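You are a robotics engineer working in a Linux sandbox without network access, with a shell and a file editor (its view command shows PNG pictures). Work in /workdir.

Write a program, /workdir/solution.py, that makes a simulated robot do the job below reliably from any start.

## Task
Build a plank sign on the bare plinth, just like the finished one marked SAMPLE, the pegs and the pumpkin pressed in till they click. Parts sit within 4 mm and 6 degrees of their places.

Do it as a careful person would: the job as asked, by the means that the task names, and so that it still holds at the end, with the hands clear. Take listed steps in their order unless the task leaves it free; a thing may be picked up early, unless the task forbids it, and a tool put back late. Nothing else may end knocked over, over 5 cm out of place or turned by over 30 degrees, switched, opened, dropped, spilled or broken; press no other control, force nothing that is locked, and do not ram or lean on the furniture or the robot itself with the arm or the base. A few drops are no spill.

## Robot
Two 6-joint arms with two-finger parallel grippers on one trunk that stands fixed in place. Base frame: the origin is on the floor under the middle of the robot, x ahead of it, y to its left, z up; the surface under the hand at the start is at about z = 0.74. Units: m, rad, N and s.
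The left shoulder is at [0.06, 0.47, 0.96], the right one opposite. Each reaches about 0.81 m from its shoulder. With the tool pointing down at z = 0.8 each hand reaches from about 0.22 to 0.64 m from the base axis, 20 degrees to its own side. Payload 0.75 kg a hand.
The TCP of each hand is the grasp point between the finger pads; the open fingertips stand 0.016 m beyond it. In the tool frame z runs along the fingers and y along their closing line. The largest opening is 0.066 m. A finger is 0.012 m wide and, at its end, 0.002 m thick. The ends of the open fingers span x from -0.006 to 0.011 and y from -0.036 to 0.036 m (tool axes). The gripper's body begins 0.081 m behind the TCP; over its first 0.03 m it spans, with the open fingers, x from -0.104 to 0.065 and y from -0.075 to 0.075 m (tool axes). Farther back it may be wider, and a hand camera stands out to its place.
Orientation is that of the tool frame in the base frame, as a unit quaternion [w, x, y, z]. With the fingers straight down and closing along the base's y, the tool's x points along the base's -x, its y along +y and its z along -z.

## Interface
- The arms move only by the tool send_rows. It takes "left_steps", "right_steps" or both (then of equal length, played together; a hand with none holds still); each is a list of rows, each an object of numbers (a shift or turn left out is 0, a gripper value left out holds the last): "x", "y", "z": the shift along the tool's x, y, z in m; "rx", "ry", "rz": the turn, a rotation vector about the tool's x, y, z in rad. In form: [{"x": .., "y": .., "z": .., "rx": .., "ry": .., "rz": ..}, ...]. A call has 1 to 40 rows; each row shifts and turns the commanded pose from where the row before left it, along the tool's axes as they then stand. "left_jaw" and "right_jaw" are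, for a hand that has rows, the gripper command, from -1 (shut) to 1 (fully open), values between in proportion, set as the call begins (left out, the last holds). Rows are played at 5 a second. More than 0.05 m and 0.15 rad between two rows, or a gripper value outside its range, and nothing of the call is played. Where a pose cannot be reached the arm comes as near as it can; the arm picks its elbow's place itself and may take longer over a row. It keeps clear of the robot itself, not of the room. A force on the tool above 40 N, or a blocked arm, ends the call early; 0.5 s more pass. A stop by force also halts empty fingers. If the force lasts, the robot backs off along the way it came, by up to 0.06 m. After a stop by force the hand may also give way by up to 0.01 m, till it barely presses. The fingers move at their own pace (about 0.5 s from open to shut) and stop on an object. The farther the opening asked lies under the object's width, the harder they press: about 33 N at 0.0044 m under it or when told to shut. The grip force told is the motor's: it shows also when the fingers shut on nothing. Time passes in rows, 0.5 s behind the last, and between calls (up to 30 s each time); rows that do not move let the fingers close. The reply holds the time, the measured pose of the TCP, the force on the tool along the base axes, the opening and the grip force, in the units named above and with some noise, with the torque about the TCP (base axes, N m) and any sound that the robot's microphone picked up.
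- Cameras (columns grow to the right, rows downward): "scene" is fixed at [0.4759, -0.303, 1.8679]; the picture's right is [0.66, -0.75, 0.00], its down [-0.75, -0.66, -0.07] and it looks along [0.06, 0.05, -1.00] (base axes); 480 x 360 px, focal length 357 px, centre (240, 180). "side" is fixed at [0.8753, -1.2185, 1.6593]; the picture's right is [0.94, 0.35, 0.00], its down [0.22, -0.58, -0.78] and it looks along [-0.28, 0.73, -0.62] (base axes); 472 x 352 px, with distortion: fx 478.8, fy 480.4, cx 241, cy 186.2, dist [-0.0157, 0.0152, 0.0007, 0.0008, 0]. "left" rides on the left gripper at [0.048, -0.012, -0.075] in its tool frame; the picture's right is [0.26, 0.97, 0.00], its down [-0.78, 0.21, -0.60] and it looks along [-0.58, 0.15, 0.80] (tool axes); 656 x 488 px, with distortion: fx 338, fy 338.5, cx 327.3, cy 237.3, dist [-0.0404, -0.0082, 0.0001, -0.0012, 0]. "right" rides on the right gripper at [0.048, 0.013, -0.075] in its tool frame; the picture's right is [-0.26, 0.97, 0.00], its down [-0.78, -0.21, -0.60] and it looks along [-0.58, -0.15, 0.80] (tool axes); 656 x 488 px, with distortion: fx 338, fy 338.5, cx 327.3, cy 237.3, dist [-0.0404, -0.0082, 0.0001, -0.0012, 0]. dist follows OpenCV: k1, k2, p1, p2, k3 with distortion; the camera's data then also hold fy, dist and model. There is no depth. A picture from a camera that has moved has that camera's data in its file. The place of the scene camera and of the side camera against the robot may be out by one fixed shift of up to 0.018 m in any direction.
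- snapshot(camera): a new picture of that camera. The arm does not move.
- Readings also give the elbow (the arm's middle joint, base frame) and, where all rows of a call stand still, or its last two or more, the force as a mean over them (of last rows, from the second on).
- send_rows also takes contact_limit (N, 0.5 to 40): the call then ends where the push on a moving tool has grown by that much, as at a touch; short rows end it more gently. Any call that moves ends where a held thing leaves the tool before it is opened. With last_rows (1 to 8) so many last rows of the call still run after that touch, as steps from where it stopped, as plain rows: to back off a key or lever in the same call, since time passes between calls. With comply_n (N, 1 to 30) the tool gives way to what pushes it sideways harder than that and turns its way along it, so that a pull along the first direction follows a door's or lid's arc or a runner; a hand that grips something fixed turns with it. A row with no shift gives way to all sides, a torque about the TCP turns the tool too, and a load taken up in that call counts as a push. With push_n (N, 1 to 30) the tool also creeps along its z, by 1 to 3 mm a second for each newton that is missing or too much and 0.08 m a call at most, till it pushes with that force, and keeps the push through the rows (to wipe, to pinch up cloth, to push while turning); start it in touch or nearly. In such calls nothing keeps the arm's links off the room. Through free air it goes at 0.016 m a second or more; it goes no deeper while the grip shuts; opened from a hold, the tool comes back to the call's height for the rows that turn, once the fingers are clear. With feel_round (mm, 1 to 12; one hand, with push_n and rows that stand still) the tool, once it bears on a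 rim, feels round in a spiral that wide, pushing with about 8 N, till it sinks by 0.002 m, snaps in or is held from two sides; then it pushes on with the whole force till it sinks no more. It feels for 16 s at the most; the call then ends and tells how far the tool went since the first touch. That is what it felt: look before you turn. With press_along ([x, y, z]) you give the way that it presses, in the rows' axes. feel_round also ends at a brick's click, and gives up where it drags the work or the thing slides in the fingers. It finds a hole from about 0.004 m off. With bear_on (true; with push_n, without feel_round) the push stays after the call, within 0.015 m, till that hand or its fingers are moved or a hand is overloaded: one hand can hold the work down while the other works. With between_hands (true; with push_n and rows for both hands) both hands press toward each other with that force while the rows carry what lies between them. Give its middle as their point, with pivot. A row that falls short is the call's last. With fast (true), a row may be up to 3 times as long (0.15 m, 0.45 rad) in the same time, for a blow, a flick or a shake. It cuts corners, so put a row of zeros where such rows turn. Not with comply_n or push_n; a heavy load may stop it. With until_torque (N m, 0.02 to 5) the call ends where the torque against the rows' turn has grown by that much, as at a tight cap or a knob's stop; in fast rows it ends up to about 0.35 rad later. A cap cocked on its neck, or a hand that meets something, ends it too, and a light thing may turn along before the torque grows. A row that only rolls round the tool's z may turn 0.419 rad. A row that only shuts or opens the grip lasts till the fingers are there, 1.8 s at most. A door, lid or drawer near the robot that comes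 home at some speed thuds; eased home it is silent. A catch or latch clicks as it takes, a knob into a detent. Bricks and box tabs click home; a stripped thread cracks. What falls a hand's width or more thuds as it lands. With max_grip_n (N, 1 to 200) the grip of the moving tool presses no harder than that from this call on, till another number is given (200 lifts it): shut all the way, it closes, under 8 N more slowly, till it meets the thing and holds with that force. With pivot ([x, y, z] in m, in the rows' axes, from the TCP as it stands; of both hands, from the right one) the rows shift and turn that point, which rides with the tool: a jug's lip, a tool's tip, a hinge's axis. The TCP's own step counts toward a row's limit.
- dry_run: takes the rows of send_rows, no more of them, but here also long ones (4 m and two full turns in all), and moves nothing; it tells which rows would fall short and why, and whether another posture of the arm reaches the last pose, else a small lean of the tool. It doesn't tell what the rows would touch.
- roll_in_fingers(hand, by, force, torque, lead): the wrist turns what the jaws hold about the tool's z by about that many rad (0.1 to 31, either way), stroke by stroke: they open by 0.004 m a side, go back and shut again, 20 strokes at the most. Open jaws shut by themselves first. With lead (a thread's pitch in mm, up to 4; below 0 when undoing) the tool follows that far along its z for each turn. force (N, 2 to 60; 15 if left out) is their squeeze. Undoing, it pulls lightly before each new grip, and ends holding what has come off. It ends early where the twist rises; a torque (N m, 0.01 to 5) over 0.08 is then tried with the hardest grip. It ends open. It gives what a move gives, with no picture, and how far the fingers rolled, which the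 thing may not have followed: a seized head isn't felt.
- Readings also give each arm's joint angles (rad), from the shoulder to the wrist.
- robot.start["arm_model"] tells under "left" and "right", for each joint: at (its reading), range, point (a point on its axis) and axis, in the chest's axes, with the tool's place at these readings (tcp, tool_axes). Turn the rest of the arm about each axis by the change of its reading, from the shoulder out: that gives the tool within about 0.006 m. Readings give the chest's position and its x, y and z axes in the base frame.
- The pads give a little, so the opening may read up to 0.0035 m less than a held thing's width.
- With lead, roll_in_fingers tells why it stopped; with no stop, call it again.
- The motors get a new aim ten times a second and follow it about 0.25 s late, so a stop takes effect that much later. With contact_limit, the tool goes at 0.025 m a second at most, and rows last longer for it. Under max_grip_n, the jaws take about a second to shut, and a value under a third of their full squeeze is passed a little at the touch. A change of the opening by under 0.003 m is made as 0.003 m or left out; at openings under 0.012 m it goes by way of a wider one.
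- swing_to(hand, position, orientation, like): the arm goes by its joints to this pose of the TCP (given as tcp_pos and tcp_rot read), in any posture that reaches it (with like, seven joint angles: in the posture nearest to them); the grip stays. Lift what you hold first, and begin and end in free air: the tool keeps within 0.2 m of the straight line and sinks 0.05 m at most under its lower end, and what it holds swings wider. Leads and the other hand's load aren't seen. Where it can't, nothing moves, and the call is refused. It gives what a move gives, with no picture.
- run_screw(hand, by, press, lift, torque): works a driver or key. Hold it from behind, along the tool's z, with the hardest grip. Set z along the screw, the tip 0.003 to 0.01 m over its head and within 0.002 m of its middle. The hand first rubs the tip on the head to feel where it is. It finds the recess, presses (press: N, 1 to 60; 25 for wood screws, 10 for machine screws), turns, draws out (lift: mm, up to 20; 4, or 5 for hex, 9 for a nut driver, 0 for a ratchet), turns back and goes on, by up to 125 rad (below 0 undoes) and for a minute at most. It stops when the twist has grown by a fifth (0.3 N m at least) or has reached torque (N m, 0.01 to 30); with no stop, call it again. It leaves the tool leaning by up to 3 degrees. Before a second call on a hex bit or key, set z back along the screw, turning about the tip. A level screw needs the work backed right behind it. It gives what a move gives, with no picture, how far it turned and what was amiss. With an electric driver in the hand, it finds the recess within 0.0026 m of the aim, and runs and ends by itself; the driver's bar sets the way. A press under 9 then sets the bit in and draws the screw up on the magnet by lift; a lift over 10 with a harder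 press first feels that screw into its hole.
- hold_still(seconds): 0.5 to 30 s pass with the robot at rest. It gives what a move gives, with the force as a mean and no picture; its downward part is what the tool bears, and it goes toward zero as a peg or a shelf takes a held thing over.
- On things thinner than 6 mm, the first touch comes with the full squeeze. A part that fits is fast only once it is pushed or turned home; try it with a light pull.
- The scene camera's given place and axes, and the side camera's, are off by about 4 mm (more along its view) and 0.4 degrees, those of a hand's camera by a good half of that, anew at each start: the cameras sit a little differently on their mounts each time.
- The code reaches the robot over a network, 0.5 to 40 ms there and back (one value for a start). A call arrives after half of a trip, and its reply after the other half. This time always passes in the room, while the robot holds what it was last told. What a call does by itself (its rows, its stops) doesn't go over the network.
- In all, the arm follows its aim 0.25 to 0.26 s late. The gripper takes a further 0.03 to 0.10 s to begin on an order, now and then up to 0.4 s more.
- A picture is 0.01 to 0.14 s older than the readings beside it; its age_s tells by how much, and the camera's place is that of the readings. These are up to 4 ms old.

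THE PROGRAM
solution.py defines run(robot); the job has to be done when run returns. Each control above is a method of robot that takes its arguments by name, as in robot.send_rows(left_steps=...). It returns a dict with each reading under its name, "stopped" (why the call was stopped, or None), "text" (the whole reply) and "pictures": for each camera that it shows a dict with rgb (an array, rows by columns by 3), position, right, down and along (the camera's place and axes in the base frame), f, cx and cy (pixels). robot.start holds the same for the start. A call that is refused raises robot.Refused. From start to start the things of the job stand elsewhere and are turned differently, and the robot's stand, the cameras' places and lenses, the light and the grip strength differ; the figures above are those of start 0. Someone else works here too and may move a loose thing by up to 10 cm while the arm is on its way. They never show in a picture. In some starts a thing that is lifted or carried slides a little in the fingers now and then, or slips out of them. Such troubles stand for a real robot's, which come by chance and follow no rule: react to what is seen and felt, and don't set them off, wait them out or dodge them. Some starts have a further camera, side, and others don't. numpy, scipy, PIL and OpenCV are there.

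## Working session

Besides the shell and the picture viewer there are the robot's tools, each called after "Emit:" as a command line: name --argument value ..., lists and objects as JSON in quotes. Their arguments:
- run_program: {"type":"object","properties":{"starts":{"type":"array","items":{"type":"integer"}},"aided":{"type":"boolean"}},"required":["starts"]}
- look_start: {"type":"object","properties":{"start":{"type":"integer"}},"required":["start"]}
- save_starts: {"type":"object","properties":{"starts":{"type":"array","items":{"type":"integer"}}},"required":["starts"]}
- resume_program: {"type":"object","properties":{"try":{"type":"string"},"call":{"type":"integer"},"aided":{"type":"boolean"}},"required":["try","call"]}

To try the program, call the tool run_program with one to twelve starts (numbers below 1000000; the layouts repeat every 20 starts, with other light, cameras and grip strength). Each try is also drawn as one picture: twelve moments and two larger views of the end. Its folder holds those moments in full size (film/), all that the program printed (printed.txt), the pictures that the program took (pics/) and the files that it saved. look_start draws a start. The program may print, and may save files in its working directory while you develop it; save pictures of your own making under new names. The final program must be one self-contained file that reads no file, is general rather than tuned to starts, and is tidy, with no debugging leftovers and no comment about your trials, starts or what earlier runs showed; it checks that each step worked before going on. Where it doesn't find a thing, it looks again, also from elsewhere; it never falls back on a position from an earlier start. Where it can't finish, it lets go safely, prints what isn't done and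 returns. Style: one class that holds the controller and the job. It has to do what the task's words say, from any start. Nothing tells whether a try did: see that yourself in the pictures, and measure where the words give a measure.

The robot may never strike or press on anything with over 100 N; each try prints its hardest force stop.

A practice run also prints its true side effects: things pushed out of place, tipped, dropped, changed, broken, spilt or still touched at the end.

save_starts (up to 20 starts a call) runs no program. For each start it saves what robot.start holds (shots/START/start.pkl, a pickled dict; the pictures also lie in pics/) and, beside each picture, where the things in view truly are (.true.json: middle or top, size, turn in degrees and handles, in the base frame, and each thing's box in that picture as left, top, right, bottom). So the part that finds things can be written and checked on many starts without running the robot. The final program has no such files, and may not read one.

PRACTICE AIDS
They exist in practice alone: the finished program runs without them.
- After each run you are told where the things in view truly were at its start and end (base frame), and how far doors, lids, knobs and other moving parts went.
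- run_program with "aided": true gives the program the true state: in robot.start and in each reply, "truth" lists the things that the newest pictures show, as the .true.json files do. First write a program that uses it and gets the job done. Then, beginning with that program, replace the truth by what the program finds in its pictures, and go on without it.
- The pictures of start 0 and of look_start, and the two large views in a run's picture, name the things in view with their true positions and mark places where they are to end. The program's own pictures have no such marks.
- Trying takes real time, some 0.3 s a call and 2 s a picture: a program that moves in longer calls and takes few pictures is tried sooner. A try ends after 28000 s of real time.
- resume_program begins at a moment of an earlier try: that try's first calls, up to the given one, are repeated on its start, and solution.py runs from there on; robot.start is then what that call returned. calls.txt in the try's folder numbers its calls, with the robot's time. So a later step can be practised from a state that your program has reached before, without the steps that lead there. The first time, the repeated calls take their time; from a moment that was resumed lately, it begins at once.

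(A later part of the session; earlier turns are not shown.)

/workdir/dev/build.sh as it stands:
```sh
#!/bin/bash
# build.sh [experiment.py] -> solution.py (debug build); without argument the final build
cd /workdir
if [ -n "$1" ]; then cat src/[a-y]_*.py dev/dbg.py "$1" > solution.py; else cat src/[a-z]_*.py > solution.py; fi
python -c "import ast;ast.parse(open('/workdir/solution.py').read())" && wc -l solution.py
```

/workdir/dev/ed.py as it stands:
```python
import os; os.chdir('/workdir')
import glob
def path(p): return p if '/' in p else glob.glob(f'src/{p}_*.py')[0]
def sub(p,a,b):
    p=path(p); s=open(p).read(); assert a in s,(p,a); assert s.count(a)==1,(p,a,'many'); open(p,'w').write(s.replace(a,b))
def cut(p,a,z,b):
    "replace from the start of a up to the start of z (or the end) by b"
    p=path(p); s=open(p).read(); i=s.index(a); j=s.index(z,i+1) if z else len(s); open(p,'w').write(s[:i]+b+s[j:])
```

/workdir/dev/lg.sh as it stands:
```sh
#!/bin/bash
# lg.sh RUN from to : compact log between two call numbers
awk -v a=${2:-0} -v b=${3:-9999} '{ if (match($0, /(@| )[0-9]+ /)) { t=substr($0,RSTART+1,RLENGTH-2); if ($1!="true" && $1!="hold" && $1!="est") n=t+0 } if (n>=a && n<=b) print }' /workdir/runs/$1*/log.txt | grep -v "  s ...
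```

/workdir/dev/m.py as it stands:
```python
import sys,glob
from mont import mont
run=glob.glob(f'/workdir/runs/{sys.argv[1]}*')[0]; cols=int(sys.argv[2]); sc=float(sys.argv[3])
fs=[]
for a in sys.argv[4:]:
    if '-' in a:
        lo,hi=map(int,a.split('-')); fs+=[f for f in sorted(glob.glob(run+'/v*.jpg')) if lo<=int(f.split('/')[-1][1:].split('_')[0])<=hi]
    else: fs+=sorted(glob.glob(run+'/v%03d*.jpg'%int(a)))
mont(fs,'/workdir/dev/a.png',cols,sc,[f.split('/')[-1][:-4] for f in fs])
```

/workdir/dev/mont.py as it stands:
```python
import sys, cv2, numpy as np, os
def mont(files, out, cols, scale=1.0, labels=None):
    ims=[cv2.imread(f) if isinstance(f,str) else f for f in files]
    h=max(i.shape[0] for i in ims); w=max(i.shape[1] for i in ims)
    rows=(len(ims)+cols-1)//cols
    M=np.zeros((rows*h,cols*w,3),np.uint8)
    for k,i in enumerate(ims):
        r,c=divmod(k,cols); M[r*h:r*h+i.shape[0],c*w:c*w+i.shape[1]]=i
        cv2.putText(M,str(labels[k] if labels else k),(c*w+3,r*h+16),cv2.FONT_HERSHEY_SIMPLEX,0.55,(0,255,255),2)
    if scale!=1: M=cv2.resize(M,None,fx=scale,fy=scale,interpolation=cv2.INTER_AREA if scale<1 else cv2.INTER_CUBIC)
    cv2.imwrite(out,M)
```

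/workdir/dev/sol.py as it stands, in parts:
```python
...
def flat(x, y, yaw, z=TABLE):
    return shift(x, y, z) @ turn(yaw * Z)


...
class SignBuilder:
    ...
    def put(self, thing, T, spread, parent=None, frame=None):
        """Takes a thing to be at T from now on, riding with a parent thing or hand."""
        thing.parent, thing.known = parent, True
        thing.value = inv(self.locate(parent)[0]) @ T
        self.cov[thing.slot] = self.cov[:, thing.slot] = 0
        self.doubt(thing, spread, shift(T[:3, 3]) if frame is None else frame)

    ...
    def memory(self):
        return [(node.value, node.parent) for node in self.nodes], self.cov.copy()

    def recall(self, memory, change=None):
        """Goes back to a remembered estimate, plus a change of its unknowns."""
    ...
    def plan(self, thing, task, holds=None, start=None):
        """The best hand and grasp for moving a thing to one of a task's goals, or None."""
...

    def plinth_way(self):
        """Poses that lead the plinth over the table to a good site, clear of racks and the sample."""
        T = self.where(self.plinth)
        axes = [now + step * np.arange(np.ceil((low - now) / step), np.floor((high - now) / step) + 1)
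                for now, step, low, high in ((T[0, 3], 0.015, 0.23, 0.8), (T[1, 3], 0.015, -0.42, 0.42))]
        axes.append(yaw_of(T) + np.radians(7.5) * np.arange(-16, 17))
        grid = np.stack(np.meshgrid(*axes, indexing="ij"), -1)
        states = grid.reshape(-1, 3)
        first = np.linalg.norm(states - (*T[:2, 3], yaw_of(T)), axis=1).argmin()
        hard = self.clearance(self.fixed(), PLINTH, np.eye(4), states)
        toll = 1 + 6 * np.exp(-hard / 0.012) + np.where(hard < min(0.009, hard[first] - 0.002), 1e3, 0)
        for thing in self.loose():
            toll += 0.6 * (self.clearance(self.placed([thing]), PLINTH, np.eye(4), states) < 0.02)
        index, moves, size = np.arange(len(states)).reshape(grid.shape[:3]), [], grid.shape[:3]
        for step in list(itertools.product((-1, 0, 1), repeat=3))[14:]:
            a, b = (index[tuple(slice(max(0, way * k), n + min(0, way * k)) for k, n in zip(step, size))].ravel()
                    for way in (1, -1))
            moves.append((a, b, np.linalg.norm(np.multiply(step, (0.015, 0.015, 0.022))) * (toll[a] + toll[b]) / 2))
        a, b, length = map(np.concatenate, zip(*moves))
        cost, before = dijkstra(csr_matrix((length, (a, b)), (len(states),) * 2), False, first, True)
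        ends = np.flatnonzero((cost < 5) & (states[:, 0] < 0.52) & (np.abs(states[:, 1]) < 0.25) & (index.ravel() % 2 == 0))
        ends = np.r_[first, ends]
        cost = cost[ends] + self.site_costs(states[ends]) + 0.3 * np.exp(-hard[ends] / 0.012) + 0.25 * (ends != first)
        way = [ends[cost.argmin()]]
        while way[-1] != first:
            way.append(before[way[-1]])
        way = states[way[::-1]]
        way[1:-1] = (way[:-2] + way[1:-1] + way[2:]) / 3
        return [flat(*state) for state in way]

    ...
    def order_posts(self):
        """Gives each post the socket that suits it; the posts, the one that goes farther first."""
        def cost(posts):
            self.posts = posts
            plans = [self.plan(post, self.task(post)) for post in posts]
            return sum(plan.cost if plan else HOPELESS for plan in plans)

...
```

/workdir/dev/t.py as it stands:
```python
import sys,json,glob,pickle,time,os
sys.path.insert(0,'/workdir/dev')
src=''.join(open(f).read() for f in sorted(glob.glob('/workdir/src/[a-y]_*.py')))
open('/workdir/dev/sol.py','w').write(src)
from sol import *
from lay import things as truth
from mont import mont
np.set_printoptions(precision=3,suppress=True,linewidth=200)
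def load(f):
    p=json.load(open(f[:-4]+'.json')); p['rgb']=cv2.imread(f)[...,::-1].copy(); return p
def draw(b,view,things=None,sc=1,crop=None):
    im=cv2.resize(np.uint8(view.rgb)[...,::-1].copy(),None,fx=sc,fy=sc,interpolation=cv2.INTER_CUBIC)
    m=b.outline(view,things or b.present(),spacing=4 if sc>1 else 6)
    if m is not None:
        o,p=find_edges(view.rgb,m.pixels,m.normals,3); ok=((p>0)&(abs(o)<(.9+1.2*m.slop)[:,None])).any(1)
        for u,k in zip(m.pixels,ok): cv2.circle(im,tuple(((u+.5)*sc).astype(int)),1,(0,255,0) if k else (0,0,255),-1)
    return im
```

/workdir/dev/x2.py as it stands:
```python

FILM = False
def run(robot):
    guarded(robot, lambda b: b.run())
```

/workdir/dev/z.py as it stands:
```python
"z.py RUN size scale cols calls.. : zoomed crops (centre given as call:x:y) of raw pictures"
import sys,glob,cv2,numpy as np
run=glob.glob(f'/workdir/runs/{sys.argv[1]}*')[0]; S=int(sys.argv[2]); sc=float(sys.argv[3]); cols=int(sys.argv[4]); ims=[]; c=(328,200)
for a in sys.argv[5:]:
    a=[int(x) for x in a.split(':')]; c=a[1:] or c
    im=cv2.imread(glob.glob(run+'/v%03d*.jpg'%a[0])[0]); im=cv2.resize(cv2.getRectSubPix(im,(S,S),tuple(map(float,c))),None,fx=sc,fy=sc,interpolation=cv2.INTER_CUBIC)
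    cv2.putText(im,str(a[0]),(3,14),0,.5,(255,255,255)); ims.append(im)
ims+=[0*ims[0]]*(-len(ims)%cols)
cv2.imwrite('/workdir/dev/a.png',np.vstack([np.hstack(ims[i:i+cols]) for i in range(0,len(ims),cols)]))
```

```bash
cd /workdir/dev; cat > e_.py <<'EOF'
from ed import *
sub('h', '''        way = [ends[cost.argmin()]]
''', '''        tried = []
        while len(tried) < 10 and all(failures for failures, _ in tried):
            end = ends[cost.argmin()]
            tried.append((self.rehearse(flat(*states[end])), end))
            cost[np.linalg.norm((states[ends] - states[end]) * (1, 1, 0.1), axis=1) < 0.035] = np.inf
        way = [min(tried, key=lambda option: option[0])[1]]
''')
sub('h', '''    def plinth_way(self):
''', '''    def rehearse(self, site):
        """For how many of the posts and planks no hand would have room, with the plinth at a site."""
        before, failures = self.memory(), 0
        self.put(self.plinth, site, np.zeros(6))
        for thing in self.order_posts() + self.planks:
            task = self.task(thing)
            failures += self.plan(thing, task) is None
            self.put(thing, task.goals[0], np.zeros(6))
        self.recall(before)
        return failures

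    def plinth_way(self):
''')
EOF
python e_.py; cd ..; python dev/t.py; export OMP_NUM_THREADS=1; (V=1 python dev/mock.py 0 12 > dev/o1.txt &  V=1 python dev/mock.py 1 12 > dev/o2.txt; wait); cat dev/o1.txt dev/o2.txt
```

```text
12 ok cpu 75 sim 646 snaps 51 | PARK pegg r c1.7 t84 ->0.27,-0.09 | PARK rail r c2.3 t0 ->0.30,-0.21 | DRAG 13 ->0.51 -0.23 173 plih r c0.0 t20 | pumn r c1.9 t60 | post r c0.8 t15 | post r c0.6 t15 | plak r c2.2 t30 | plak r c5.7 t30 SKEW20 | plak r c1.1 t20 | plak r c3.1 t30 SKEW-8 | plak r c1.5 t30 | rail r c0.4 t0 NOROUTE 5.99 12.00 30.00 [ 0.302 -0.207  0.8  ] [ 0.508 -0.257  0.979] | pegg r c1.5 t80 | | PARK pegg r c3.0 t114 ->0.57,-0.51 pegg r c1.5 t50
12 ok cpu 65 sim 635 snaps 51 | PARK pegg r c1.7 t84 ->0.27,-0.09 | PARK rail r c2.3 t0 ->0.30,-0.21 | DRAG 13 ->0.51 -0.23 173 plih r c0.0 t20 | | PARK pumn r c4.5 t96 ->0.45,-0.09 pumn r c1.2 t50 | post r c0.8 t15 | post r c0.6 t15 | plak r c2.2 t30 | plak r c5.7 t30 SKEW20 | plak r c1.1 t20 | plak r c3.1 t30 SKEW-8 | plak r c1.5 t30 | rail r c0.4 t0 | pegg r c1.5 t80 | pegg r c3.4 t80 cl20
```

```bash
cd /workdir; dev/build.sh dev/x2.py
```

```text
2328 solution.py
```

Emit:
run_program --starts '[61,32]' --aided true

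```text
start 61: the program ran to its end; ended at 2043 s after 729 calls; force stops 5, the hardest at 41 N; side effects: none; picture: runs/039_start61/film.png
truly, at the start (base frame, m): bare sign plinth middle [0.584, -0.041, 0.753], turned -1.0 degrees; grooved post middle [0.421, -0.238, 0.856], turned -172.0 degrees; grooved post middle [0.434, -0.327, 0.856], turned -82.0 degrees; green plank middle [0.475, 0.261, 0.764], turned -88.0 degrees; orange plank middle [0.579, 0.265, 0.764], turned -88.0 degrees; white plank middle [0.371, 0.256, 0.764], turned -88.0 degrees; red plank middle [0.527, 0.263, 0.764], turned -88.0 degrees; yellow plank middle [0.423, 0.259, 0.764], turned -88.0 degrees; sign cap rail middle [0.364, 0.004, 0.748], turned -72.0 degrees; cream pumpkin peg middle [0.539, -0.467, 0.754], turned -149.0 degrees; cream pumpkin peg middle [0.305, -0.369, 0.774], turned 99.0 degrees; orange wooden pumpkin middle [0.271, -0.313, 0.762], turned -38.0 degrees; plank rack middle [0.475, 0.261, 0.746], turned -88.0 degrees; post and peg rack middle [0.378, -0.289, 0.758], turned -82.0 degrees
truly, at the end (base frame, m): bare sign plinth middle [0.35, 0.014, 0.753], turned -3.0 degrees; grooved post middle [0.251, 0.041, 0.846], turned -3.0 degrees; grooved post middle [0.451, 0.03, 0.846], turned 177.0 degrees; green plank middle [0.352, 0.036, 0.784], turned -3.0 degrees; orange plank middle [0.351, 0.036, 0.82], turned -3.0 degrees; white plank middle [0.352, 0.035, 0.856], turned -3.0 degrees; red plank middle [0.351, 0.035, 0.892], turned -3.0 degrees; yellow plank middle [0.351, 0.036, 0.928], turned -3.0 degrees; sign cap rail middle [0.35, 0.035, 0.955], turned 177.0 degrees; cream pumpkin peg middle [0.247, 0.042, 0.962],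 turned -130.0 degrees; cream pumpkin peg middle [0.305, -0.369, 0.774], turned 99.0 degrees; orange wooden pumpkin middle [0.572, -0.271, 0.762], turned -114.0 degrees
Not set in: peg, pumpkin (the right arm was stopped: stopped in row 6 (right hand): the force on the tool passed its limit at 40 N (the readings are from after the stop); the commanded pose is now the measured one).
['106:the pumpkin is not where it should be', "141:the pumpkin can't be set in the way it is held", '170:the right arm was stopped: stopped in row 11 (right hand): the force o', "178:the pumpkin can't be set in the way it is held", "209:the pumpkin doesn't click", '299:the right arm was stopped: stopped in row 6 (right hand): the force on', "306:the pumpkin can't be set in the way it is held", "335:the pumpkin doesn't click", "369:the pumpkin doesn't click", "375:the pumpkin can't be set in the way it is held", "469:the plank can't be made out in the hand", "474:the plank doesn't keep still in the hand"]
calls 729 sim 2043 real 3230 cpu 316

start 32: the program ran to its end; ended at 1041 s after 376 calls; force stops 0; side effects: none; picture: runs/039_start32/film.png
truly, at the start (base frame, m): bare sign plinth middle [0.687, -0.16, 0.753], turned 158.0 degrees; grooved post middle [0.49, -0.431, 0.856], turned -179.0 degrees; grooved post middle [0.492, -0.521, 0.856], turned -89.0 degrees; green plank middle [0.444, 0.085, 0.764], turned -92.0 degrees; orange plank middle [0.547, 0.082, 0.764], turned -92.0 degrees; white plank middle [0.34, 0.088, 0.764], turned -92.0 degrees; red plank middle [0.495, 0.083, 0.764], turned -92.0 degrees; yellow plank middle [0.392, 0.086, 0.764], turned -92.0 degrees; sign cap rail middle [0.444, -0.185, 0.748], turned -92.0 degrees; cream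 pumpkin peg middle [0.355, -0.204, 0.754], turned 71.0 degrees; cream pumpkin peg middle [0.683, -0.442, 0.754], turned 62.0 degrees; orange wooden pumpkin middle [0.55, -0.371, 0.762], turned -42.0 degrees; plank rack middle [0.444, 0.085, 0.746], turned -92.0 degrees; post and peg rack middle [0.441, -0.477, 0.758], turned -89.0 degrees; finished sample sign middle [0.737, 0.164, 0.867], turned -80.0 degrees
truly, at the end (base frame, m): bare sign plinth middle [0.511, -0.252, 0.753], turned 166.0 degrees; grooved post middle [0.603, -0.298, 0.846], turned 166.0 degrees; grooved post middle [0.408, -0.25, 0.846], turned -14.0 degrees; green plank middle [0.505, -0.274, 0.784], turned 166.0 degrees; orange plank middle [0.553, 0.084, 0.763], turned -92.0 degrees; white plank middle [0.34, 0.088, 0.764], turned -92.0 degrees; red plank middle [0.495, 0.084, 0.764], turned -92.0 degrees; yellow plank middle [0.392, 0.086, 0.764], turned -92.0 degrees; sign cap rail middle [0.478, -0.661, 0.748], turned 180.0 degrees; cream pumpkin peg middle [0.282, -0.098, 0.754], turned -85.0 degrees; cream pumpkin peg middle [0.683, -0.442, 0.754], turned 62.0 degrees; orange wooden pumpkin middle [0.6, -0.547, 0.762], turned -135.0 degrees; post and peg rack middle [0.441, -0.477, 0.758], turned -89.0 degrees
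Not set in: plank, plank, plank, plank, rail, peg, peg, pumpkin (no hand can set the plank in).
['63:the rail is not where it should be', "158:the pumpkin doesn't click", "164:the pumpkin can't be set in the way it is held", "178:the pumpkin can't be set in the way it is held", "193:the pumpkin can't be set in the way it is held", "223:the pumpkin doesn't click", '276:the pumpkin has shifted', '289:the plinth is not where it should be', '293:the pumpkin has slipped', '304:the pumpkin is not where it should be', '320:the plinth is not where it should be', '367:the grasp missed the plank']
calls 376 sim 1041 real 1421 cpu 143
```

```bash
cd /workdir; dev/lg.sh 039_start32 100 376 | grep -v "^> recover\|^> find\|^< f\|^> pick\|settle.*tries [12]" | cut -c1-170 | head -150
```

```text
 shut 106 w 42.3 grip 32.900
 guide 110 f 1 miss [-0 -0.3 -1.4] rot [0.1 -0 -0.1] w 42.2
> release pumpkin @110 t=349
 hold right cost 1.0 at [0 0 0] z [-0.77 0 -0.64] y [0 1 0] skew 0
 shut 120 w 39.8 grip 33.800
 watch 128 in hand [2.4 0 2.7] mm [0 0.2 -0 ] deg scatter [3.0]
 guide 131 f 0 miss [-2.9 -2.1 5.3] rot [-0.5 0.9 -0 ] w 39.6
 guide 132 f 3 miss [-2.3 -1.6 2.8] rot [-0.4 0.6 0.1] w 39.6
 guide 134 f 0 miss [-0.6 -1.1 4 ] rot [-0.3 0.5 0.2] w 39.6
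 guide 135 f 3 miss [-1.5 -1.4 2.7] rot [-0.6 0.7 0.1] w 39.6
 guide 136 f 6 miss [-1.8 -1 2.5] rot [-0.5 0.6 0 ] w 39.5
 guide 137 f 9 miss [-2.4 -1.2 2.4] rot [-0.6 0.6 0.1] w 39.5
 guide 139 f 0 miss [0.4 -1.5 2.7] rot [-0.4 0.4 0.1] w 39.5
 guide 140 f 3 miss [-0.1 -2.2 2.5] rot [-0.5 0.3 0.1] w 39.5
 guide 141 f 6 miss [-0.3 -1.9 3 ] rot [-0.7 0.5 0.1] w 39.5
 guide 142 f 9 miss [-1.2 -2 2.1] rot [-0.4 0.3 -0 ] w 39.4
 guide 144 f 0 miss [0.1 -0.1 1 ] rot [-0.3 0.3 0.2] w 39.3
 guide 145 f 3 miss [-0.1 -0.5 2.8] rot [-0.6 0.4 0 ] w 39.3
 guide 146 f 6 miss [-1.2 -0.8 1.8] rot [-0.3 0.4 0 ] w 39.2
 guide 147 f 9 miss [-2.9 -0.9 1.3] rot [-0.6 0.6 -0.1] w 39.2
 guide 149 f 4 miss [-1 -0.3 2.7] rot [-0.3 0.2 -0.1] w 39.2
 guide 150 f 8 miss [-1.5 1 -1.6] rot [-0.2 -0.1 -0.1] w 39.2
 guide 151 f 12 miss [-1.1 1.4 0.2] rot [-0 0.4 0 ] w 39.2
 guide 152 f 15 miss [-1 1.3 0.2] rot [-0.1 0.2 -0.1] w 39.2
 guide 153 f 18 miss [-1.1 1.4 0 ] rot [-0.1 0.3 -0.2] w 39.2
 guide 154 f 21 miss [0.3 1 0.1] rot [-0 0.1 0 ] w 39.2
 guide 155 f 24 miss [-1.8 2.6 0.1] rot [0.1 0.1 -0.1] w 39.1
 guide 156 f 24 miss [-1.2 -0 0 ] rot [-0.2 0.2 0.2] w 39.1
 guide 157 f 27 miss [0.3 2.2 0 ] rot [-0.1 0.1 -0.1] w 39.2
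 guide 158 f 27 miss [-2.3 1.6 0 ] rot [-0.1 0.1 -0.1] w 39.1
!! 158 the pumpkin doesn't click @ mount>mount>seat_knob>press_home
> mount pumpkin @159 t=478
 guide 162 f 1 miss [1.2 -1.2 1.9] rot [-0.2 -0.1 0.1] w 39.1
> release pumpkin @162 t=491
!! 164 the pumpkin can't be set in the way it is held @ mount>mount
> mount pumpkin @164 t=495
 hold right cost 1.1 at [0 0 0] z [-0.77 0 -0.64] y [0 1 0] skew 0
 shut 172 w 39.4 grip 32.800
 guide 176 f 1 miss [0.2 2 -1.9] rot [0.4 -0.1 0.2] w 39.3
> release pumpkin @176 t=516
!! 178 the pumpkin can't be set in the way it is held @ mount>mount
> mount pumpkin @178 t=520
 hold right cost 1.1 at [0 0 0] z [-0.77 0 -0.64] y [0 1 0] skew 0
 shut 186 w 39.3 grip 33.100
 guide 191 f 1 miss [2.1 1 -0.6] rot [0.2 -0.2 -0.2] w 39.3
> release pumpkin @191 t=544
!! 193 the pumpkin can't be set in the way it is held @ mount>mount
> mount pumpkin @193 t=548
 hold right cost 1.1 at [0 0 0] z [-0.77 0 -0.64] y [0 1 0] skew 0
 shut 201 w 40.1 grip 32.800
 watch 208 in hand [5.1 0 1.8] mm [-0 0.2 0.1] deg scatter [3.0]
 guide 211 f 0 miss [0 0.1 0.5] rot [0.2 0.1 -0.1] w 40.1
 guide 212 f 3 miss [1 1 -3] rot [0.3 -0.2 0 ] w 40.1
 guide 214 f 4 miss [-1.2 -1.4 2.1] rot [-0 0.1 -0 ] w 40.0
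 guide 215 f 8 miss [-2 -1.4 3.6] rot [-0.3 0.4 0.1] w 40.0
 guide 216 f 12 miss [-2 -1.3 3.5] rot [-0.1 0.4 0.1] w 40.0
 guide 217 f 15 miss [-1.7 -1.3 1.8] rot [0 0.4 0.2] w 39.2
 guide 218 f 18 miss [-1.7 -1.3 1.7] rot [-0.2 0.4 0.2] w 39.2
 guide 219 f 21 miss [-0.4 -1.7 1.5] rot [-0.2 0.2 0.2] w 39.1
 guide 220 f 24 miss [-2.5 -0.1 1.3] rot [-0.3 0.4 -0.2] w 39.1
 guide 221 f 24 miss [-1.9 -2.7 0.7] rot [-0.2 0.3 0.4] w 39.0
 guide 222 f 27 miss [-0.4 -0.3 -1.1] rot [0 -0 0.3] w 38.7
 guide 223 f 27 miss [-3 -1 -1.1] rot [-0.1 -0.1 0.1] w 38.7
!! 223 the pumpkin doesn't click @ mount>mount>seat_knob>press_home
> mount post @224 t=630
 guide 227 f 1 miss [0 -0.7 -2 ] rot [0.3 -0 -0 ] w 38.7
> release pumpkin @227 t=642
 hold right cost 0.7 at [0 0 125] z [-0.26 0 -0.97] y [0 -1 0] skew 0
 shut 237 w 25.3 grip 33.000
 watch 240 in hand [-0.1 -0 0 ] mm [0 -0.4 -0 ] deg scatter [2.3]
 guide 243 f 0 miss [-0.6 -1.2 -0.9] rot [-0.1 0 0 ] w 25.3
 guide 244 f 3.500 miss [3.8 0.6 -9.5] rot [0.6 -0.9 -0.2] w 25.3
 guide 246 f 2 miss [-0.8 -1.3 -0.3] rot [-0.1 0.1 -0 ] w 25.3
 guide 247 f 0 miss [-0.4 -1.2 1.4] rot [-0.1 0.1 0.1] w 25.3
> release post plinth @247 t=680
 est post True [-0.3 -0.3 0.5] mm [0.1 0 -0.5] deg
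 true grooved post [-100 22 106] 0 0
> mount post @250 t=684
 hold right cost 0.6 at [0 0 85] z [0.71 0 -0.71] y [0 1 0] skew 0
 shut 258 w 25.3 grip 33.000
 watch 262 in hand [-0.6 -0.2 0.5] mm [-0.2 0.2 0.3] deg scatter [0.6]
 guide 264 f 0 miss [0.2 0.2 0 ] rot [-0.1 -0 -0.3] w 25.3
 guide 265 f 3.500 miss [1.3 0.4 -3 ] rot [-0 -0.1 -0 ] w 25.3
 guide 266 f 3.500 miss [1.5 0.2 -2.2] rot [0.1 -0.2 -0 ] w 25.3
 guide 268 f 2 miss [-0.1 -0 0.4] rot [-0 0.2 0.1] w 25.3
 guide 269 f 0 miss [-0 -0.5 0.7] rot [-0.2 0 -0.2] w 25.3
> release post plinth @269 t=721
 est post True [-0.2 0.2 0.6] mm [0.2 0 -0.2] deg
 true grooved post [101 22 106] 179 0
> mount pumpkin @272 t=725
 hold right cost 2.5 at [0 0 0] z [0.94 0 -0.34] y [0 1 0] skew 0
! pick Trouble('the pumpkin has shifted')
!! 276 the pumpkin has shifted @ mount>mount>fetch>pick>grab>take_hold>take_hold
> mount pumpkin @276 t=740
 hold right cost 1.5 at [0 0 0] z [-0.77 0 -0.64] y [0 1 0] skew 0
 see 278 right d 0.2mm 0.1deg ok: 4 bad: ['pumpkin']
 see 280 right d 1.1mm 0.1deg ok: 8 bad: ['pumpkin']
 shut 287 w 41.8 grip 33.000
 watch 289 in hand [0 0 0] mm [0 0 0] deg scatter [5.2]
!! 289 the plinth is not where it should be @ mount>mount>seat_knob>watch>watch>lose
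> mount pumpkin @289 t=782
> search plinth @291 t=790
 HEARD 293 thud
!! 293 the pumpkin has slipped @ mount>mount>need>confirm>look>look_from>jaws>jaws>send
 guide 297 f 1 miss [-0.1 -0.5 0 ] rot [-0.1 0 0.4] w 65.8
> release pumpkin @297 t=818
> mount pumpkin @299 t=821
 hold right cost 1.5 at [0 0 0] z [-0.77 0 -0.64] y [0 1 0] skew 0
 see 300 right d 0.4mm 0.0deg ok: 3 bad: ['pumpkin']
 see 302 right d 0.3mm 0.1deg ok: 3 bad: ['pumpkin']
 see 304 right d 0.4mm 0.1deg ok: 6 bad: ['pumpkin']
! pick Trouble('the pumpkin is not where it should be')
!! 304 the pumpkin is not where it should be @ mount>mount>fetch>pick>grab>take_hold>take_hold>lose
> mount pumpkin @304 t=832
> search pumpkin @306 t=838
> fit_knob pumpkin @310 t=850
 hold right cost 1.5 at [0 0 0] z [-0.77 0 -0.64] y [0 1 0] skew 0
 see 312 right d 0.9mm 0.1deg ok: 6 bad: ['plank']
 shut 318 w 41.5 grip 32.700
 watch 320 in hand [0 0 0] mm [0 0 0] deg scatter [5.2]
!! 320 the plinth is not where it should be @ mount>mount>seat_knob>watch>watch>lose
> mount plank @320 t=885
 guide 323 f 1 miss [-1.3 -1 0.8] rot [-0.1 0.4 0.1] w 41.5
> release pumpkin @323 t=901
> search plinth @327 t=909
 hold right cost 2.1 at [30 0 26] z [-0.5 0 -0.87] y [0 1 0] skew 0
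 shut 341 w 6.8 grip 33.100
 watch 346 in hand [0.8 -0.1 0.4] mm [0.1 0 0.2] deg scatter [0.6, 0.9]
 guide 350 f 0 miss [-1.2 1.2 3.2] rot [-0.1 0.2 -0.1] w 6.8
 guide 351 f 0 miss [-0.9 -0.3 2.3] rot [-0 0.2 -0.2] w 6.8
> release plank plinth @351 t=980
 est plank True [0.1 0.2 -0.1] mm [-0.1 -0.2 0.1] deg
 true green plank [0 23 44] 0 0
> mount plank @354 t=983
 hold right cost 5.8 at [30 0 30] z [-0.5 0 -0.87] y [0 -1 0] skew 17
 settle 364 tries 3 left 2.0
 shut 365 w 0.0 grip 25.500
! pick Trouble('the grasp missed the plank')
!! 367 the grasp missed the plank @ mount>mount>fetch>pick>grab>take_hold>take_hold
> mount plank @367 t=1015
 hold right cost 5.8 at [30 0 30] z [-0.5 0 -0.87] y [0 -1 0] skew 17
 see 370 right d 0.2mm 0.0deg ok: 2 bad: ['plank']
 see 372 right d 0.2mm 0.1deg ok: 4 bad: ['plank']
! pick Trouble('the plank has shifted')
!! 374 the plank has shifted @ mount>mount>fetch>pick>grab>take_hold>take_hold
> mount plank @374 t=1029
!! 374 no hand can set the plank in @ mount>mount>fetch
```

```bash
cd /workdir; dev/lg.sh 039_start61 90 380 | grep -v "^> recover\|^> find\|^< f\|^> pick\|settle.*tries [12]\|guide.* f \(8\|12\|18\|21\|24\) " | cut -c1-150 | head -120
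```

```text
 shut 95 w 18.2 grip 28.100
> mount pumpkin @101 t=304
> park pumpkin @101 t=304
 hold right cost 3.9 at [0 0 0] z [-0.99 0 -0.13] y [-0.07 -0.86 0.5 ] skew 0
 see 103 right d 0.3mm 0.1deg ok: 2 bad: ['pumpkin', 'peg']
 see 104 right d 0.1mm 0.0deg ok: 2 bad: ['pumpkin', 'peg']
 see 106 right d 0.3mm 0.1deg ok: 3 bad: ['pumpkin']
! pick Trouble('the pumpkin is not where it should be')
! park Trouble('the pumpkin is not where it should be')
!! 106 the pumpkin is not where it should be @ mount>mount>fetch>park>pick>grab>take_hold>take_hold>lose
> mount pumpkin @106 t=325
> search pumpkin @109 t=339
 see 111 right d 0.1mm 0.1deg ok: 9 bad: ['peg', 'plank']
> fit_knob pumpkin @113 t=352
> park pumpkin @113 t=352
 hold right cost 5.1 at [0 0 0] z [-1 0 -0.05] y [-0.04 -0.57 0.82] skew 0
 see 116 right d 0.3mm 0.0deg ok: 3 bad: ['peg']
 shut 121 w 38.1 grip 27.900
 guide 125 f 1 miss [-0 0.3 0.1] rot [-0.1 0.1 -0.1] w 38.1
> release pumpkin @125 t=399
 hold right cost 1.7 at [0 0 0] z [-0.77 0 -0.64] y [0 1 0] skew 0
 shut 135 w 40.3 grip 28.300
 guide 139 f 1 miss [0.3 -0.3 -0.4] rot [0.1 -0.1 0.1] w 40.3
> release pumpkin @139 t=429
!! 141 the pumpkin can't be set in the way it is held @ mount>mount
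> mount pumpkin @141 t=433
 hold right cost 1.7 at [0 0 0] z [-0.77 0 -0.64] y [0 1 0] skew 0
 shut 149 w 39.9 grip 28.300
 watch 156 in hand [1.3 -0 2.1] mm [-1.2 1.2 -0 ] deg scatter [0.4]
 guide 159 f 0 miss [-0.4 -0.3 0 ] rot [-0.1 0 -0.3] w 39.9
 guide 160 f 3 miss [-2.3 -2.2 -5.4] rot [-0.3 0.3 0.1] w 39.9
 guide 162 f 4 miss [-0.3 -0.1 0.4] rot [0.2 -0.2 0.2] w 39.9
 guide 165 f 15 miss [-0.9 -1.3 -0.1] rot [0.1 0.1 0.1] w 39.9
 STOP 170 stopped in row 11 (right hand): the force on the tool passed its limit at 40 N (the readings are from after the stop); the commanded pose is
!! 170 the right arm was stopped: stopped in row 11 (right hand): the force on the tool passed its limit at 40 N (the readings are from after the stop
> mount pumpkin @172 t=520
 guide 176 f 1 miss [1 -0.2 -0.2] rot [0.1 -0.1 -0.3] w 39.9
> release pumpkin @176 t=539
!! 178 the pumpkin can't be set in the way it is held @ mount>mount
> mount pumpkin @178 t=542
 hold right cost 1.2 at [0 0 0] z [-0.5 0 -0.87] y [0 1 0] skew 10
 see 181 right d 1.0mm 0.2deg ok: 3 bad: ['peg']
 shut 187 w 42.3 grip 28.700
 watch 194 in hand [0.1 0.3 -0.2] mm [1.9 1.6 -0.2] deg scatter [0.5]
 guide 197 f 0 miss [-0.9 -0.6 1.6] rot [0.2 -0.1 -0.3] w 42.3
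 guide 198 f 3 miss [-1 -2.2 -3.7] rot [-0 0.1 -0.1] w 42.3
 guide 200 f 4 miss [-0.5 -2 -2.1] rot [-0.2 0 -0.3] w 42.3
 guide 203 f 15 miss [-0.9 -1.5 -4.3] rot [-0.1 0.1 -0.4] w 40.9
 guide 208 f 27 miss [-2.2 -2.2 -4.7] rot [-0.4 -0.1 0.1] w 40.9
 guide 209 f 27 miss [0.5 -2.2 -4.7] rot [-0.1 -0.3 0 ] w 40.9
!! 209 the pumpkin doesn't click @ mount>mount>seat_knob>press_home
> mount post @210 t=626
 guide 214 f 1 miss [0.5 -0.3 1.2] rot [-0 -0 -0.1] w 40.9
> release pumpkin @214 t=644
 hold right cost 1.0 at [0 0 85] z [-0.71 0 -0.71] y [0 -1 0] skew 0
 shut 225 w 25.2 grip 27.600
 watch 230 in hand [-0.5 -0.5 -0.9] mm [-0.2 -0.1 0.4] deg scatter [0.3]
 guide 233 f 0 miss [-0.9 -0.3 -1.9] rot [-0 0.1 0.1] w 25.2
 guide 234 f 3.500 miss [-1.5 -1 -1.6] rot [-0.2 0.4 0.1] w 25.2
 guide 235 f 3.500 miss [-0.2 -0.1 2.2] rot [0 0.3 -0.1] w 25.2
 guide 237 f 0 miss [-1.2 -1.7 -0.3] rot [-0.1 0.2 -0 ] w 25.2
 guide 238 f 3.500 miss [-1.1 -1.1 -2.2] rot [-0 0 0] w 25.2
 guide 239 f 3.500 miss [-2.9 -2 -4.8] rot [-0.2 0.6 -0.3] w 25.2
 guide 241 f 2 miss [-1.1 -0.4 1.4] rot [0.2 0 -0.1] w 25.2
 guide 242 f 0 miss [-0.6 0.1 1.8] rot [0.1 -0.1 0 ] w 25.2
> release post plinth @242 t=714
 est post True [0.2 -0 1 ] mm [0.1 0.1 0.1] deg
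 true grooved post [100 20 106] -180 0
> mount post @245 t=718
 hold right cost 1.0 at [0 0 125] z [0 0 -1] y [0 -1 0] skew 0
 shut 254 w 25.5 grip 27.600
 watch 258 in hand [2.4 0.9 1.3] mm [0.1 0.4 0.2] deg scatter [0.3]
 guide 261 f 0 miss [-0.7 0.4 0.9] rot [0.2 -0.1 -0.1] w 25.5
 guide 262 f 3.500 miss [0.4 0.1 -0.4] rot [0.2 -0.1 -0.1] w 25.5
 guide 264 f 0 miss [0.2 0.5 1.2] rot [0.2 0 -0.2] w 25.5
 guide 265 f 3.500 miss [-0.4 -1.4 -6.6] rot [-0.2 0.1 0 ] w 25.5
 guide 267 f 2 miss [0.5 1.5 2.9] rot [0.4 -0.2 0 ] w 25.5
 guide 268 f 0 miss [-0.1 1 4.2] rot [0.3 -0.1 -0.1] w 25.5
> release post plinth @268 t=771
 est post True [-0 -0.1 0.8] mm [0 -0.1 0.3] deg
 true grooved post [-101 22 106] 0 0
> mount pumpkin @271 t=775
 hold right cost 1.4 at [0 0 0] z [-0.5 0 -0.87] y [0 1 0] skew 9
 shut 280 w 42.0 grip 28.100
 watch 288 in hand [0.9 0.6 4.3] mm [8.6 -0.8 0.1] deg scatter [0.6]
 guide 291 f 0 miss [0.2 1.9 2.8] rot [0.2 0.2 -0 ] w 42.0
 guide 292 f 3 miss [-1 -0.2 -4.3] rot [-0.3 0.3 0.1] w 42.0
 guide 294 f 4 miss [0.4 0 0.4] rot [0.1 -0 0.3] w 42.0
 guide 297 f 15 miss [0.6 -0.1 3 ] rot [0.2 -0.1 0.9] w 42.0
 STOP 299 stopped in row 6 (right hand): the force on the tool passed its limit at 41 N (the readings are from after the stop); the commanded pose is 
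!! 299 the right arm was stopped: stopped in row 6 (right hand): the force on the tool passed its limit at 41 N (the readings are from after the stop)
> mount pumpkin @301 t=868
 guide 304 f 1 miss [-1.6 -0.2 -1.1] rot [-0.1 0.4 0.2] w 42.0
> release pumpkin @304 t=881
!! 306 the pumpkin can't be set in the way it is held @ mount>mount
> mount pumpkin @306 t=884
 hold right cost 1.4 at [0 0 0] z [-0.64 0 -0.77] y [0 1 0] skew 10
 shut 315 w 42.3 grip 27.900
 watch 320 in hand [0.2 0.1 1.7] mm [0.9 0.9 0.3] deg scatter [0.4]
 guide 323 f 0 miss [-0.2 -0 1.1] rot [0.1 0.1 -0.1] w 42.3
 guide 324 f 3 miss [-0.3 -0.9 -3 ] rot [-0.3 0 -0.2] w 42.3
 guide 326 f 4 miss [-0.4 -0.6 -1.7] rot [-0.2 -0 -0.2] w 42.0
 guide 329 f 15 miss [-0.8 0.4 -3.3] rot [-0.1 0.1 -0.3] w 40.9
 guide 334 f 27 miss [-2 -0.1 -3.7] rot [-0.5 -0.3 0.4] w 40.9
 guide 335 f 27 miss [1 -0 -4] rot [0.1 -0.5 -0.1] w 40.9
!! 335 the pumpkin doesn't click @ mount>mount>seat_knob>press_home
> mount pumpkin @336 t=961
 guide 339 f 1 miss [0.6 0.1 -1.2] rot [-0 0 -0.1] w 40.9
> release pumpkin @339 t=974
 hold right cost 1.4 at [0 0 0] z [-0.64 0 -0.77] y [0 1 0] skew 0
 shut 349 w 40.9 grip 28.000
 watch 354 in hand [-0.9 0.1 3.6] mm [0.6 0.9 0.1] deg scatter [0.4]
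 guide 357 f 0 miss [0.2 0.5 1.5] rot [-0 -0.1 -0.1] w 40.9
 guide 358 f 3 miss [-0.9 -0.6 -3.5] rot [-0 0 -0.5] w 40.9
 guide 360 f 4 miss [-0.6 -0 -1.8] rot [0.1 -0 -0.1] w 40.9
 guide 363 f 15 miss [-0.6 0.2 -0.9] rot [0.1 -0 -0.1] w 40.9
 guide 368 f 27 miss [-1.8 -0.5 -1.5] rot [0 -0.4 0.5] w 40.6
 guide 369 f 27 miss [0.8 -0.4 -1.4] rot [0.3 -0.4 0.1] w 40.6
!! 369 the pumpkin doesn't click @ mount>mount>seat_knob>press_home
> mount pumpkin @370 t=1053
```

```bash
cd /workdir; dev/lg.sh 039_start61 455 480 | grep -v "^> recover\|^> find\|^< f\|^> pick\|settle.*tries [12]" | cut -c1-150; echo ...; dev/lg.sh 039_start61 545 730 | grep -v "^> recover\|^> find\|^< f\|^> pick\|settle.*tries [12]\|guide.* f \(8\|12\|18\|21\|24\) " | cut -c1-190 | head -70
```

```text
 settle 458 tries 3 left 1.4
 shut 461 w 7.0 grip 28.300
 see 465 right d 0.3mm 0.1deg ok: 7 bad: ['plank']
 see 467 right d 0.6mm 0.1deg ok: 6 bad: ['plank']
 see 469 right d 0.4mm 0.0deg ok: 8 bad: ['plank']
 watch 469 in hand [0 0 0] mm [0 0 0] deg scatter [4.9, 4.9]
!! 469 the plank can't be made out in the hand @ mount>mount>seat_plank>watch>watch
> mount plank @469 t=1335
 watch 471 in hand [-0.1 0.1 3.2] mm [-0 0 0] deg scatter [1.1, 0.5]
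 see 474 right d 0.0mm 0.0deg ok: 8 bad: ['plank']
!! 474 the plank doesn't keep still in the hand @ mount>mount>seat_plank>line_up
> mount plank @474 t=1344
 guide 478 f 1 miss [-1 1.3 2.4] rot [0.1 0.1 -0.2] w 7.0
> release plank @478 t=1357
 hold left cost 0.4 at [0 0 26] z [0 0 -1] y [0 1 0] skew 0
...
 settle 548 tries 4 left 0.7
 see 549 right d 0.0mm 0.0deg ok: 10 bad: ['plank']
 guide 550 f 0 miss [0.5 -0.3 -0.1] rot [-0 0 -0.2] w 31.1
 guide 551 f 1 miss [-0 -0 -0.4] rot [0.1 0.1 -0.1] w 31.1
> release rail plinth @551 t=1541
 see 554 right d 0.0mm 0.0deg ok: 10 bad: ['plank']
 est rail True [-0.3 -0.7 0.1] mm [-0.1 -0.1 0.2] deg
 true sign cap rail [-1 22 215] -180 0
> mount peg @554 t=1545
 hold right cost 1.5 at [0 0 0] z [-0.94 0 -0.34] y [0 1 0] skew 1
 shut 562 w 29.0 grip 28.100
 watch 569 in hand [-1.4 -0.2 0.5] mm [0.7 1.8 0.1] deg scatter [0.4, 0.4]
 guide 572 f 0 miss [0.1 -0.3 2 ] rot [0.2 0.1 -0.1] w 29.0
 guide 573 f 3 miss [-0.2 0.6 -2.8] rot [-0.2 0.3 0.1] w 29.0
 guide 576 f 0 miss [0.9 1.4 9.9] rot [0.9 -0.8 0.2] w 29.0
 guide 577 f 3 miss [-0.3 -0.3 -2.5] rot [-0.2 0 -0.1] w 29.0
 guide 578 f 6 miss [0.2 0.6 1.5] rot [-0.1 -0.3 0.3] w 29.0
 guide 579 f 9 miss [0.2 0.6 1.9] rot [0.2 -0.3 0.3] w 29.0
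 guide 581 f 4 miss [-0.1 0.7 4.2] rot [0.4 -0.6 0.2] w 29.0
 HEARD 583 snap
 guide 584 f 3 miss [0.3 0.9 0.1] rot [-0.2 -0.2 0.2] w 29.0
> release peg plinth @584 t=1627
 est peg True [0.2 -0.6 -0 ] mm [-0 0 -0.1] deg
 true cream pumpkin peg [-105 23 222] -128 0
> mount peg @586 t=1630
> park peg @586 t=1630
! park Blocked("the peg can't be moved to a better place")
!! 586 the peg can't be moved to a better place @ mount>mount>fetch>park
> mount pumpkin @586 t=1630
 hold right cost 1.4 at [0 0 0] z [-0.64 0 -0.77] y [0 1 0] skew 0
 shut 596 w 41.3 grip 27.800
 see 602 left d 0.7mm 0.1deg ok: 10 bad: ['plank']
 watch 604 in hand [0.8 0.1 3.1] mm [-0 0.3 0 ] deg scatter [3.1]
 guide 607 f 0 miss [1.6 2 2.8] rot [0.3 -0.2 0.1] w 41.3
 guide 608 f 3 miss [-0.3 -1.4 -4.6] rot [-0.4 0.2 0 ] w 41.3
 guide 610 f 4 miss [-0 -0.4 -2.7] rot [-0.4 -0.1 -0.3] w 40.9
 guide 613 f 15 miss [-0.3 -0.3 -1.2] rot [0 -0 -0.1] w 40.9
 guide 618 f 27 miss [-1.6 -1 -1.5] rot [-0.1 -0.1 -0.1] w 40.9
 guide 619 f 27 miss [1.1 -0.9 -1.5] rot [0 -0.2 -0.2] w 40.9
!! 619 the pumpkin doesn't click @ mount>mount>seat_knob>press_home
> mount pumpkin @620 t=1740
 guide 623 f 1 miss [-0.4 0.9 -0 ] rot [0.2 -0 0.1] w 40.9
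> release pumpkin @623 t=1753
 hold right cost 1.4 at [0 0 0] z [-0.64 0 -0.77] y [0 1 0] skew 0
 shut 633 w 41.6 grip 28.300
 see 638 left d 0.4mm 0.1deg ok: 10 bad: ['plank']
 watch 640 in hand [0.7 0 2.5] mm [-0.1 0.1 0 ] deg scatter [3.1]
 guide 643 f 0 miss [0.6 1.3 4 ] rot [0.3 -0.2 -0.1] w 41.3
 guide 644 f 3 miss [-1.2 -0.5 -4.8] rot [-0.4 -0.1 0 ] w 41.3
 guide 646 f 4 miss [-0.3 -1.1 -3.5] rot [-0.4 -0 -0.2] w 41.3
 guide 649 f 15 miss [-0.3 -0.3 -2.5] rot [0.1 -0 -0.2] w 40.6
 STOP 654 stopped in row 5 (right hand): the force on the tool passed its limit at 40 N (the readings are from after the stop); the commanded pose is now the measured one
!! 654 the right arm was stopped: stopped in row 5 (right hand): the force on the tool passed its limit at 40 N (the readings are from after the stop); the commanded pose is now the measured
> mount pumpkin @656 t=1835
 watch 663 in hand [-0 0 0.2] mm [-0 0 -0] deg scatter [4.8]
!! 663 the pumpkin can't be made out in the hand @ mount>mount>seat_knob>watch>watch
> mount pumpkin @663 t=1850
 see 666 left d 0.4mm 0.1deg ok: 11 bad: ['plank']
 watch 670 in hand [1.1 0.1 3.2] mm [-0 0.3 -0 ] deg scatter [4.2]
 guide 673 f 0 miss [-0.1 -0.7 0.6] rot [0.2 -0.1 0 ] w 40.3
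 guide 674 f 3 miss [-0.8 -1 -1.8] rot [-0.4 0.1 0.1] w 40.3
 guide 676 f 4 miss [-0.2 -0.6 -2.1] rot [-0 0 0.2] w 40.3
 guide 679 f 15 miss [0.1 -0.7 0.8] rot [0.5 -0 -0.2] w 40.3
 STOP 684 stopped in row 11 (right hand): the force on the tool passed its limit at 40 N (the readings are from after the stop); the commanded pose is now the measured one
!! 684 the right arm was stopped: stopped in row 11 (right hand): the force on the tool passed its limit at 40 N (the readings are from after the stop); the commanded pose is now the measure
> mount pumpkin @686 t=1914
 guide 689 f 1 miss [1.6 -0.3 0.6] rot [0.3 -0.2 -0.2] w 40.3
> release pumpkin @689 t=1926
 hold right cost 1.5 at [0 0 0] z [-0.77 0 -0.64] y [0 1 0] skew 0
 shut 699 w 39.2 grip 28.200
```

```bash
cd /workdir; python dev/m.py 039_start61 3 0.6 179-199
```

```text
(no output)
```

View /workdir/dev/a.png

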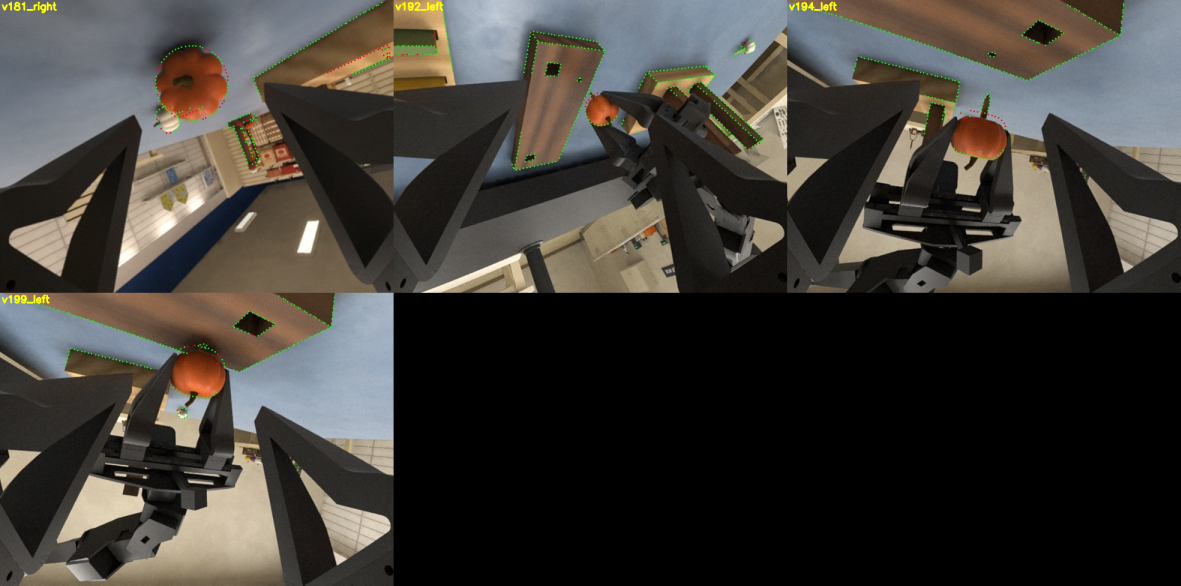

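```bash
cd /workdir; python dev/z.py 039_start61 150 3.6 2 194:320:220 199:330:130; python - <<'EOF'
import json,glob
for l in (1,12):
  f=sorted(glob.glob(f'/workdir/shots/{l}/pics/*scene*.true.json'))[0]
  d=json.load(open(f)); T=d['things'] if isinstance(d,dict) else d
  for t in T:
    if 'wooden' in t['name']: print(t)
EOF
```

```text
{'name': 'orange wooden pumpkin', 'centre': [0.271, -0.313, 0.762], 'size': [0.045, 0.045, 0.062], 'yaw': -38.0, 'tilt': 84, 'foot_top_z': [0.727, 0.796], 'box': [386, 170, 401, 184]}
{'name': 'orange wooden pumpkin', 'centre': [0.55, -0.371, 0.762], 'size': [0.045, 0.045, 0.062], 'yaw': -42.0, 'tilt': 84, 'foot_top_z': [0.734, 0.789], 'box': [315, 216, 331, 234]}
```

View /workdir/dev/a.png

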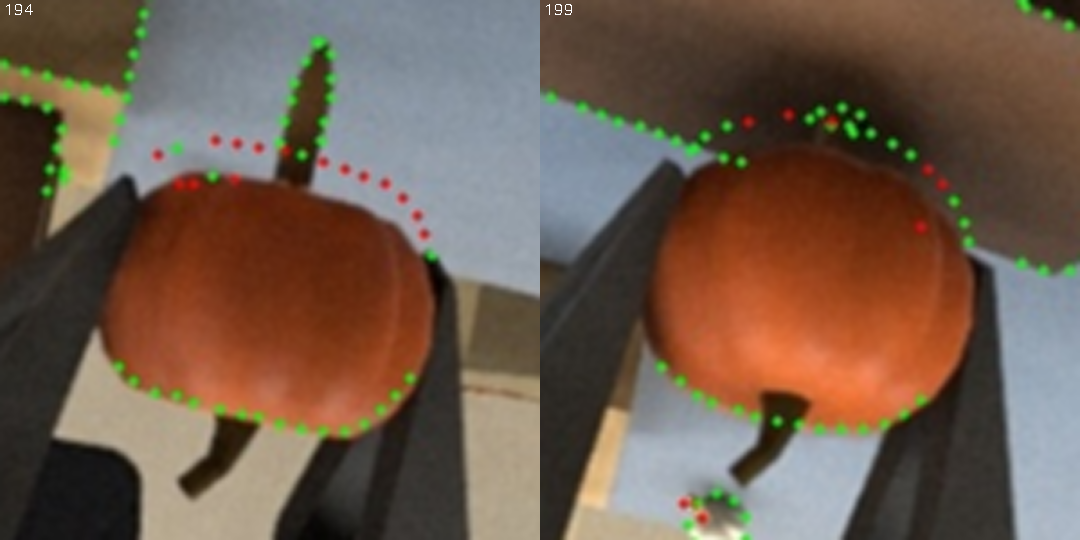

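```bash
cd /workdir; python dev/m.py 039_start61 4 0.45 154 156 286 288 320 352 354 567 569 ; cp dev/a.png /tmp/a1.png; ls runs/039_start61/ck* | xargs -n1 basename | tr '\n' ' '; cat dev/t.py
```

```text
ck_058_draw_near.pkl ck_073_drag.pkl ck_086_drag.pkl ck_101_mount_pumpkin.pkl ck_106_mount_pumpkin.pkl ck_141_mount_pumpkin.pkl ck_172_mount_pumpkin.pkl ck_178_mount_pumpkin.pkl ck_210_mount_post.pkl ck_245_mount_post.pkl ck_271_mount_pumpkin.pkl ck_301_mount_pumpkin.pkl ck_306_mount_pumpkin.pkl ck_336_mount_pumpkin.pkl ck_370_mount_pumpkin.pkl ck_375_mount_plank.pkl ck_396_mount_plank.pkl ck_421_mount_plank.pkl ck_450_mount_plank.pkl ck_469_mount_plank.pkl ck_474_mount_plank.pkl ck_504_mount_plank.pkl ck_529_mount_rail.pkl ck_554_mount_peg.pkl ck_586_mount_peg.pkl ck_586_mount_pumpkin.pkl ck_620_mount_pumpkin.pkl ck_656_mount_pumpkin.pkl ck_663_mount_pumpkin.pkl ck_686_mount_pumpkin.pkl ck_729_end.pkl import sys,json,glob,pickle,time,os
sys.path.insert(0,'/workdir/dev')
src=''.join(open(f).read() for f in sorted(glob.glob('/workdir/src/[a-y]_*.py')))
open('/workdir/dev/sol.py','w').write(src)
from sol import *
from lay import things as truth
from mont import mont
np.set_printoptions(precision=3,suppress=True,linewidth=200)
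def load(f):
    p=json.load(open(f[:-4]+'.json')); p['rgb']=cv2.imread(f)[...,::-1].copy(); return p
def draw(b,view,things=None,sc=1,crop=None):
    im=cv2.resize(np.uint8(view.rgb)[...,::-1].copy(),None,fx=sc,fy=sc,interpolation=cv2.INTER_CUBIC)
    m=b.outline(view,things or b.present(),spacing=4 if sc>1 else 6)
    if m is not None:
        o,p=find_edges(view.rgb,m.pixels,m.normals,3); ok=((p>0)&(abs(o)<(.9+1.2*m.slop)[:,None])).any(1)
        for u,k in zip(m.pixels,ok): cv2.circle(im,tuple(((u+.5)*sc).astype(int)),1,(0,255,0) if k else (0,0,255),-1)
    return im
```

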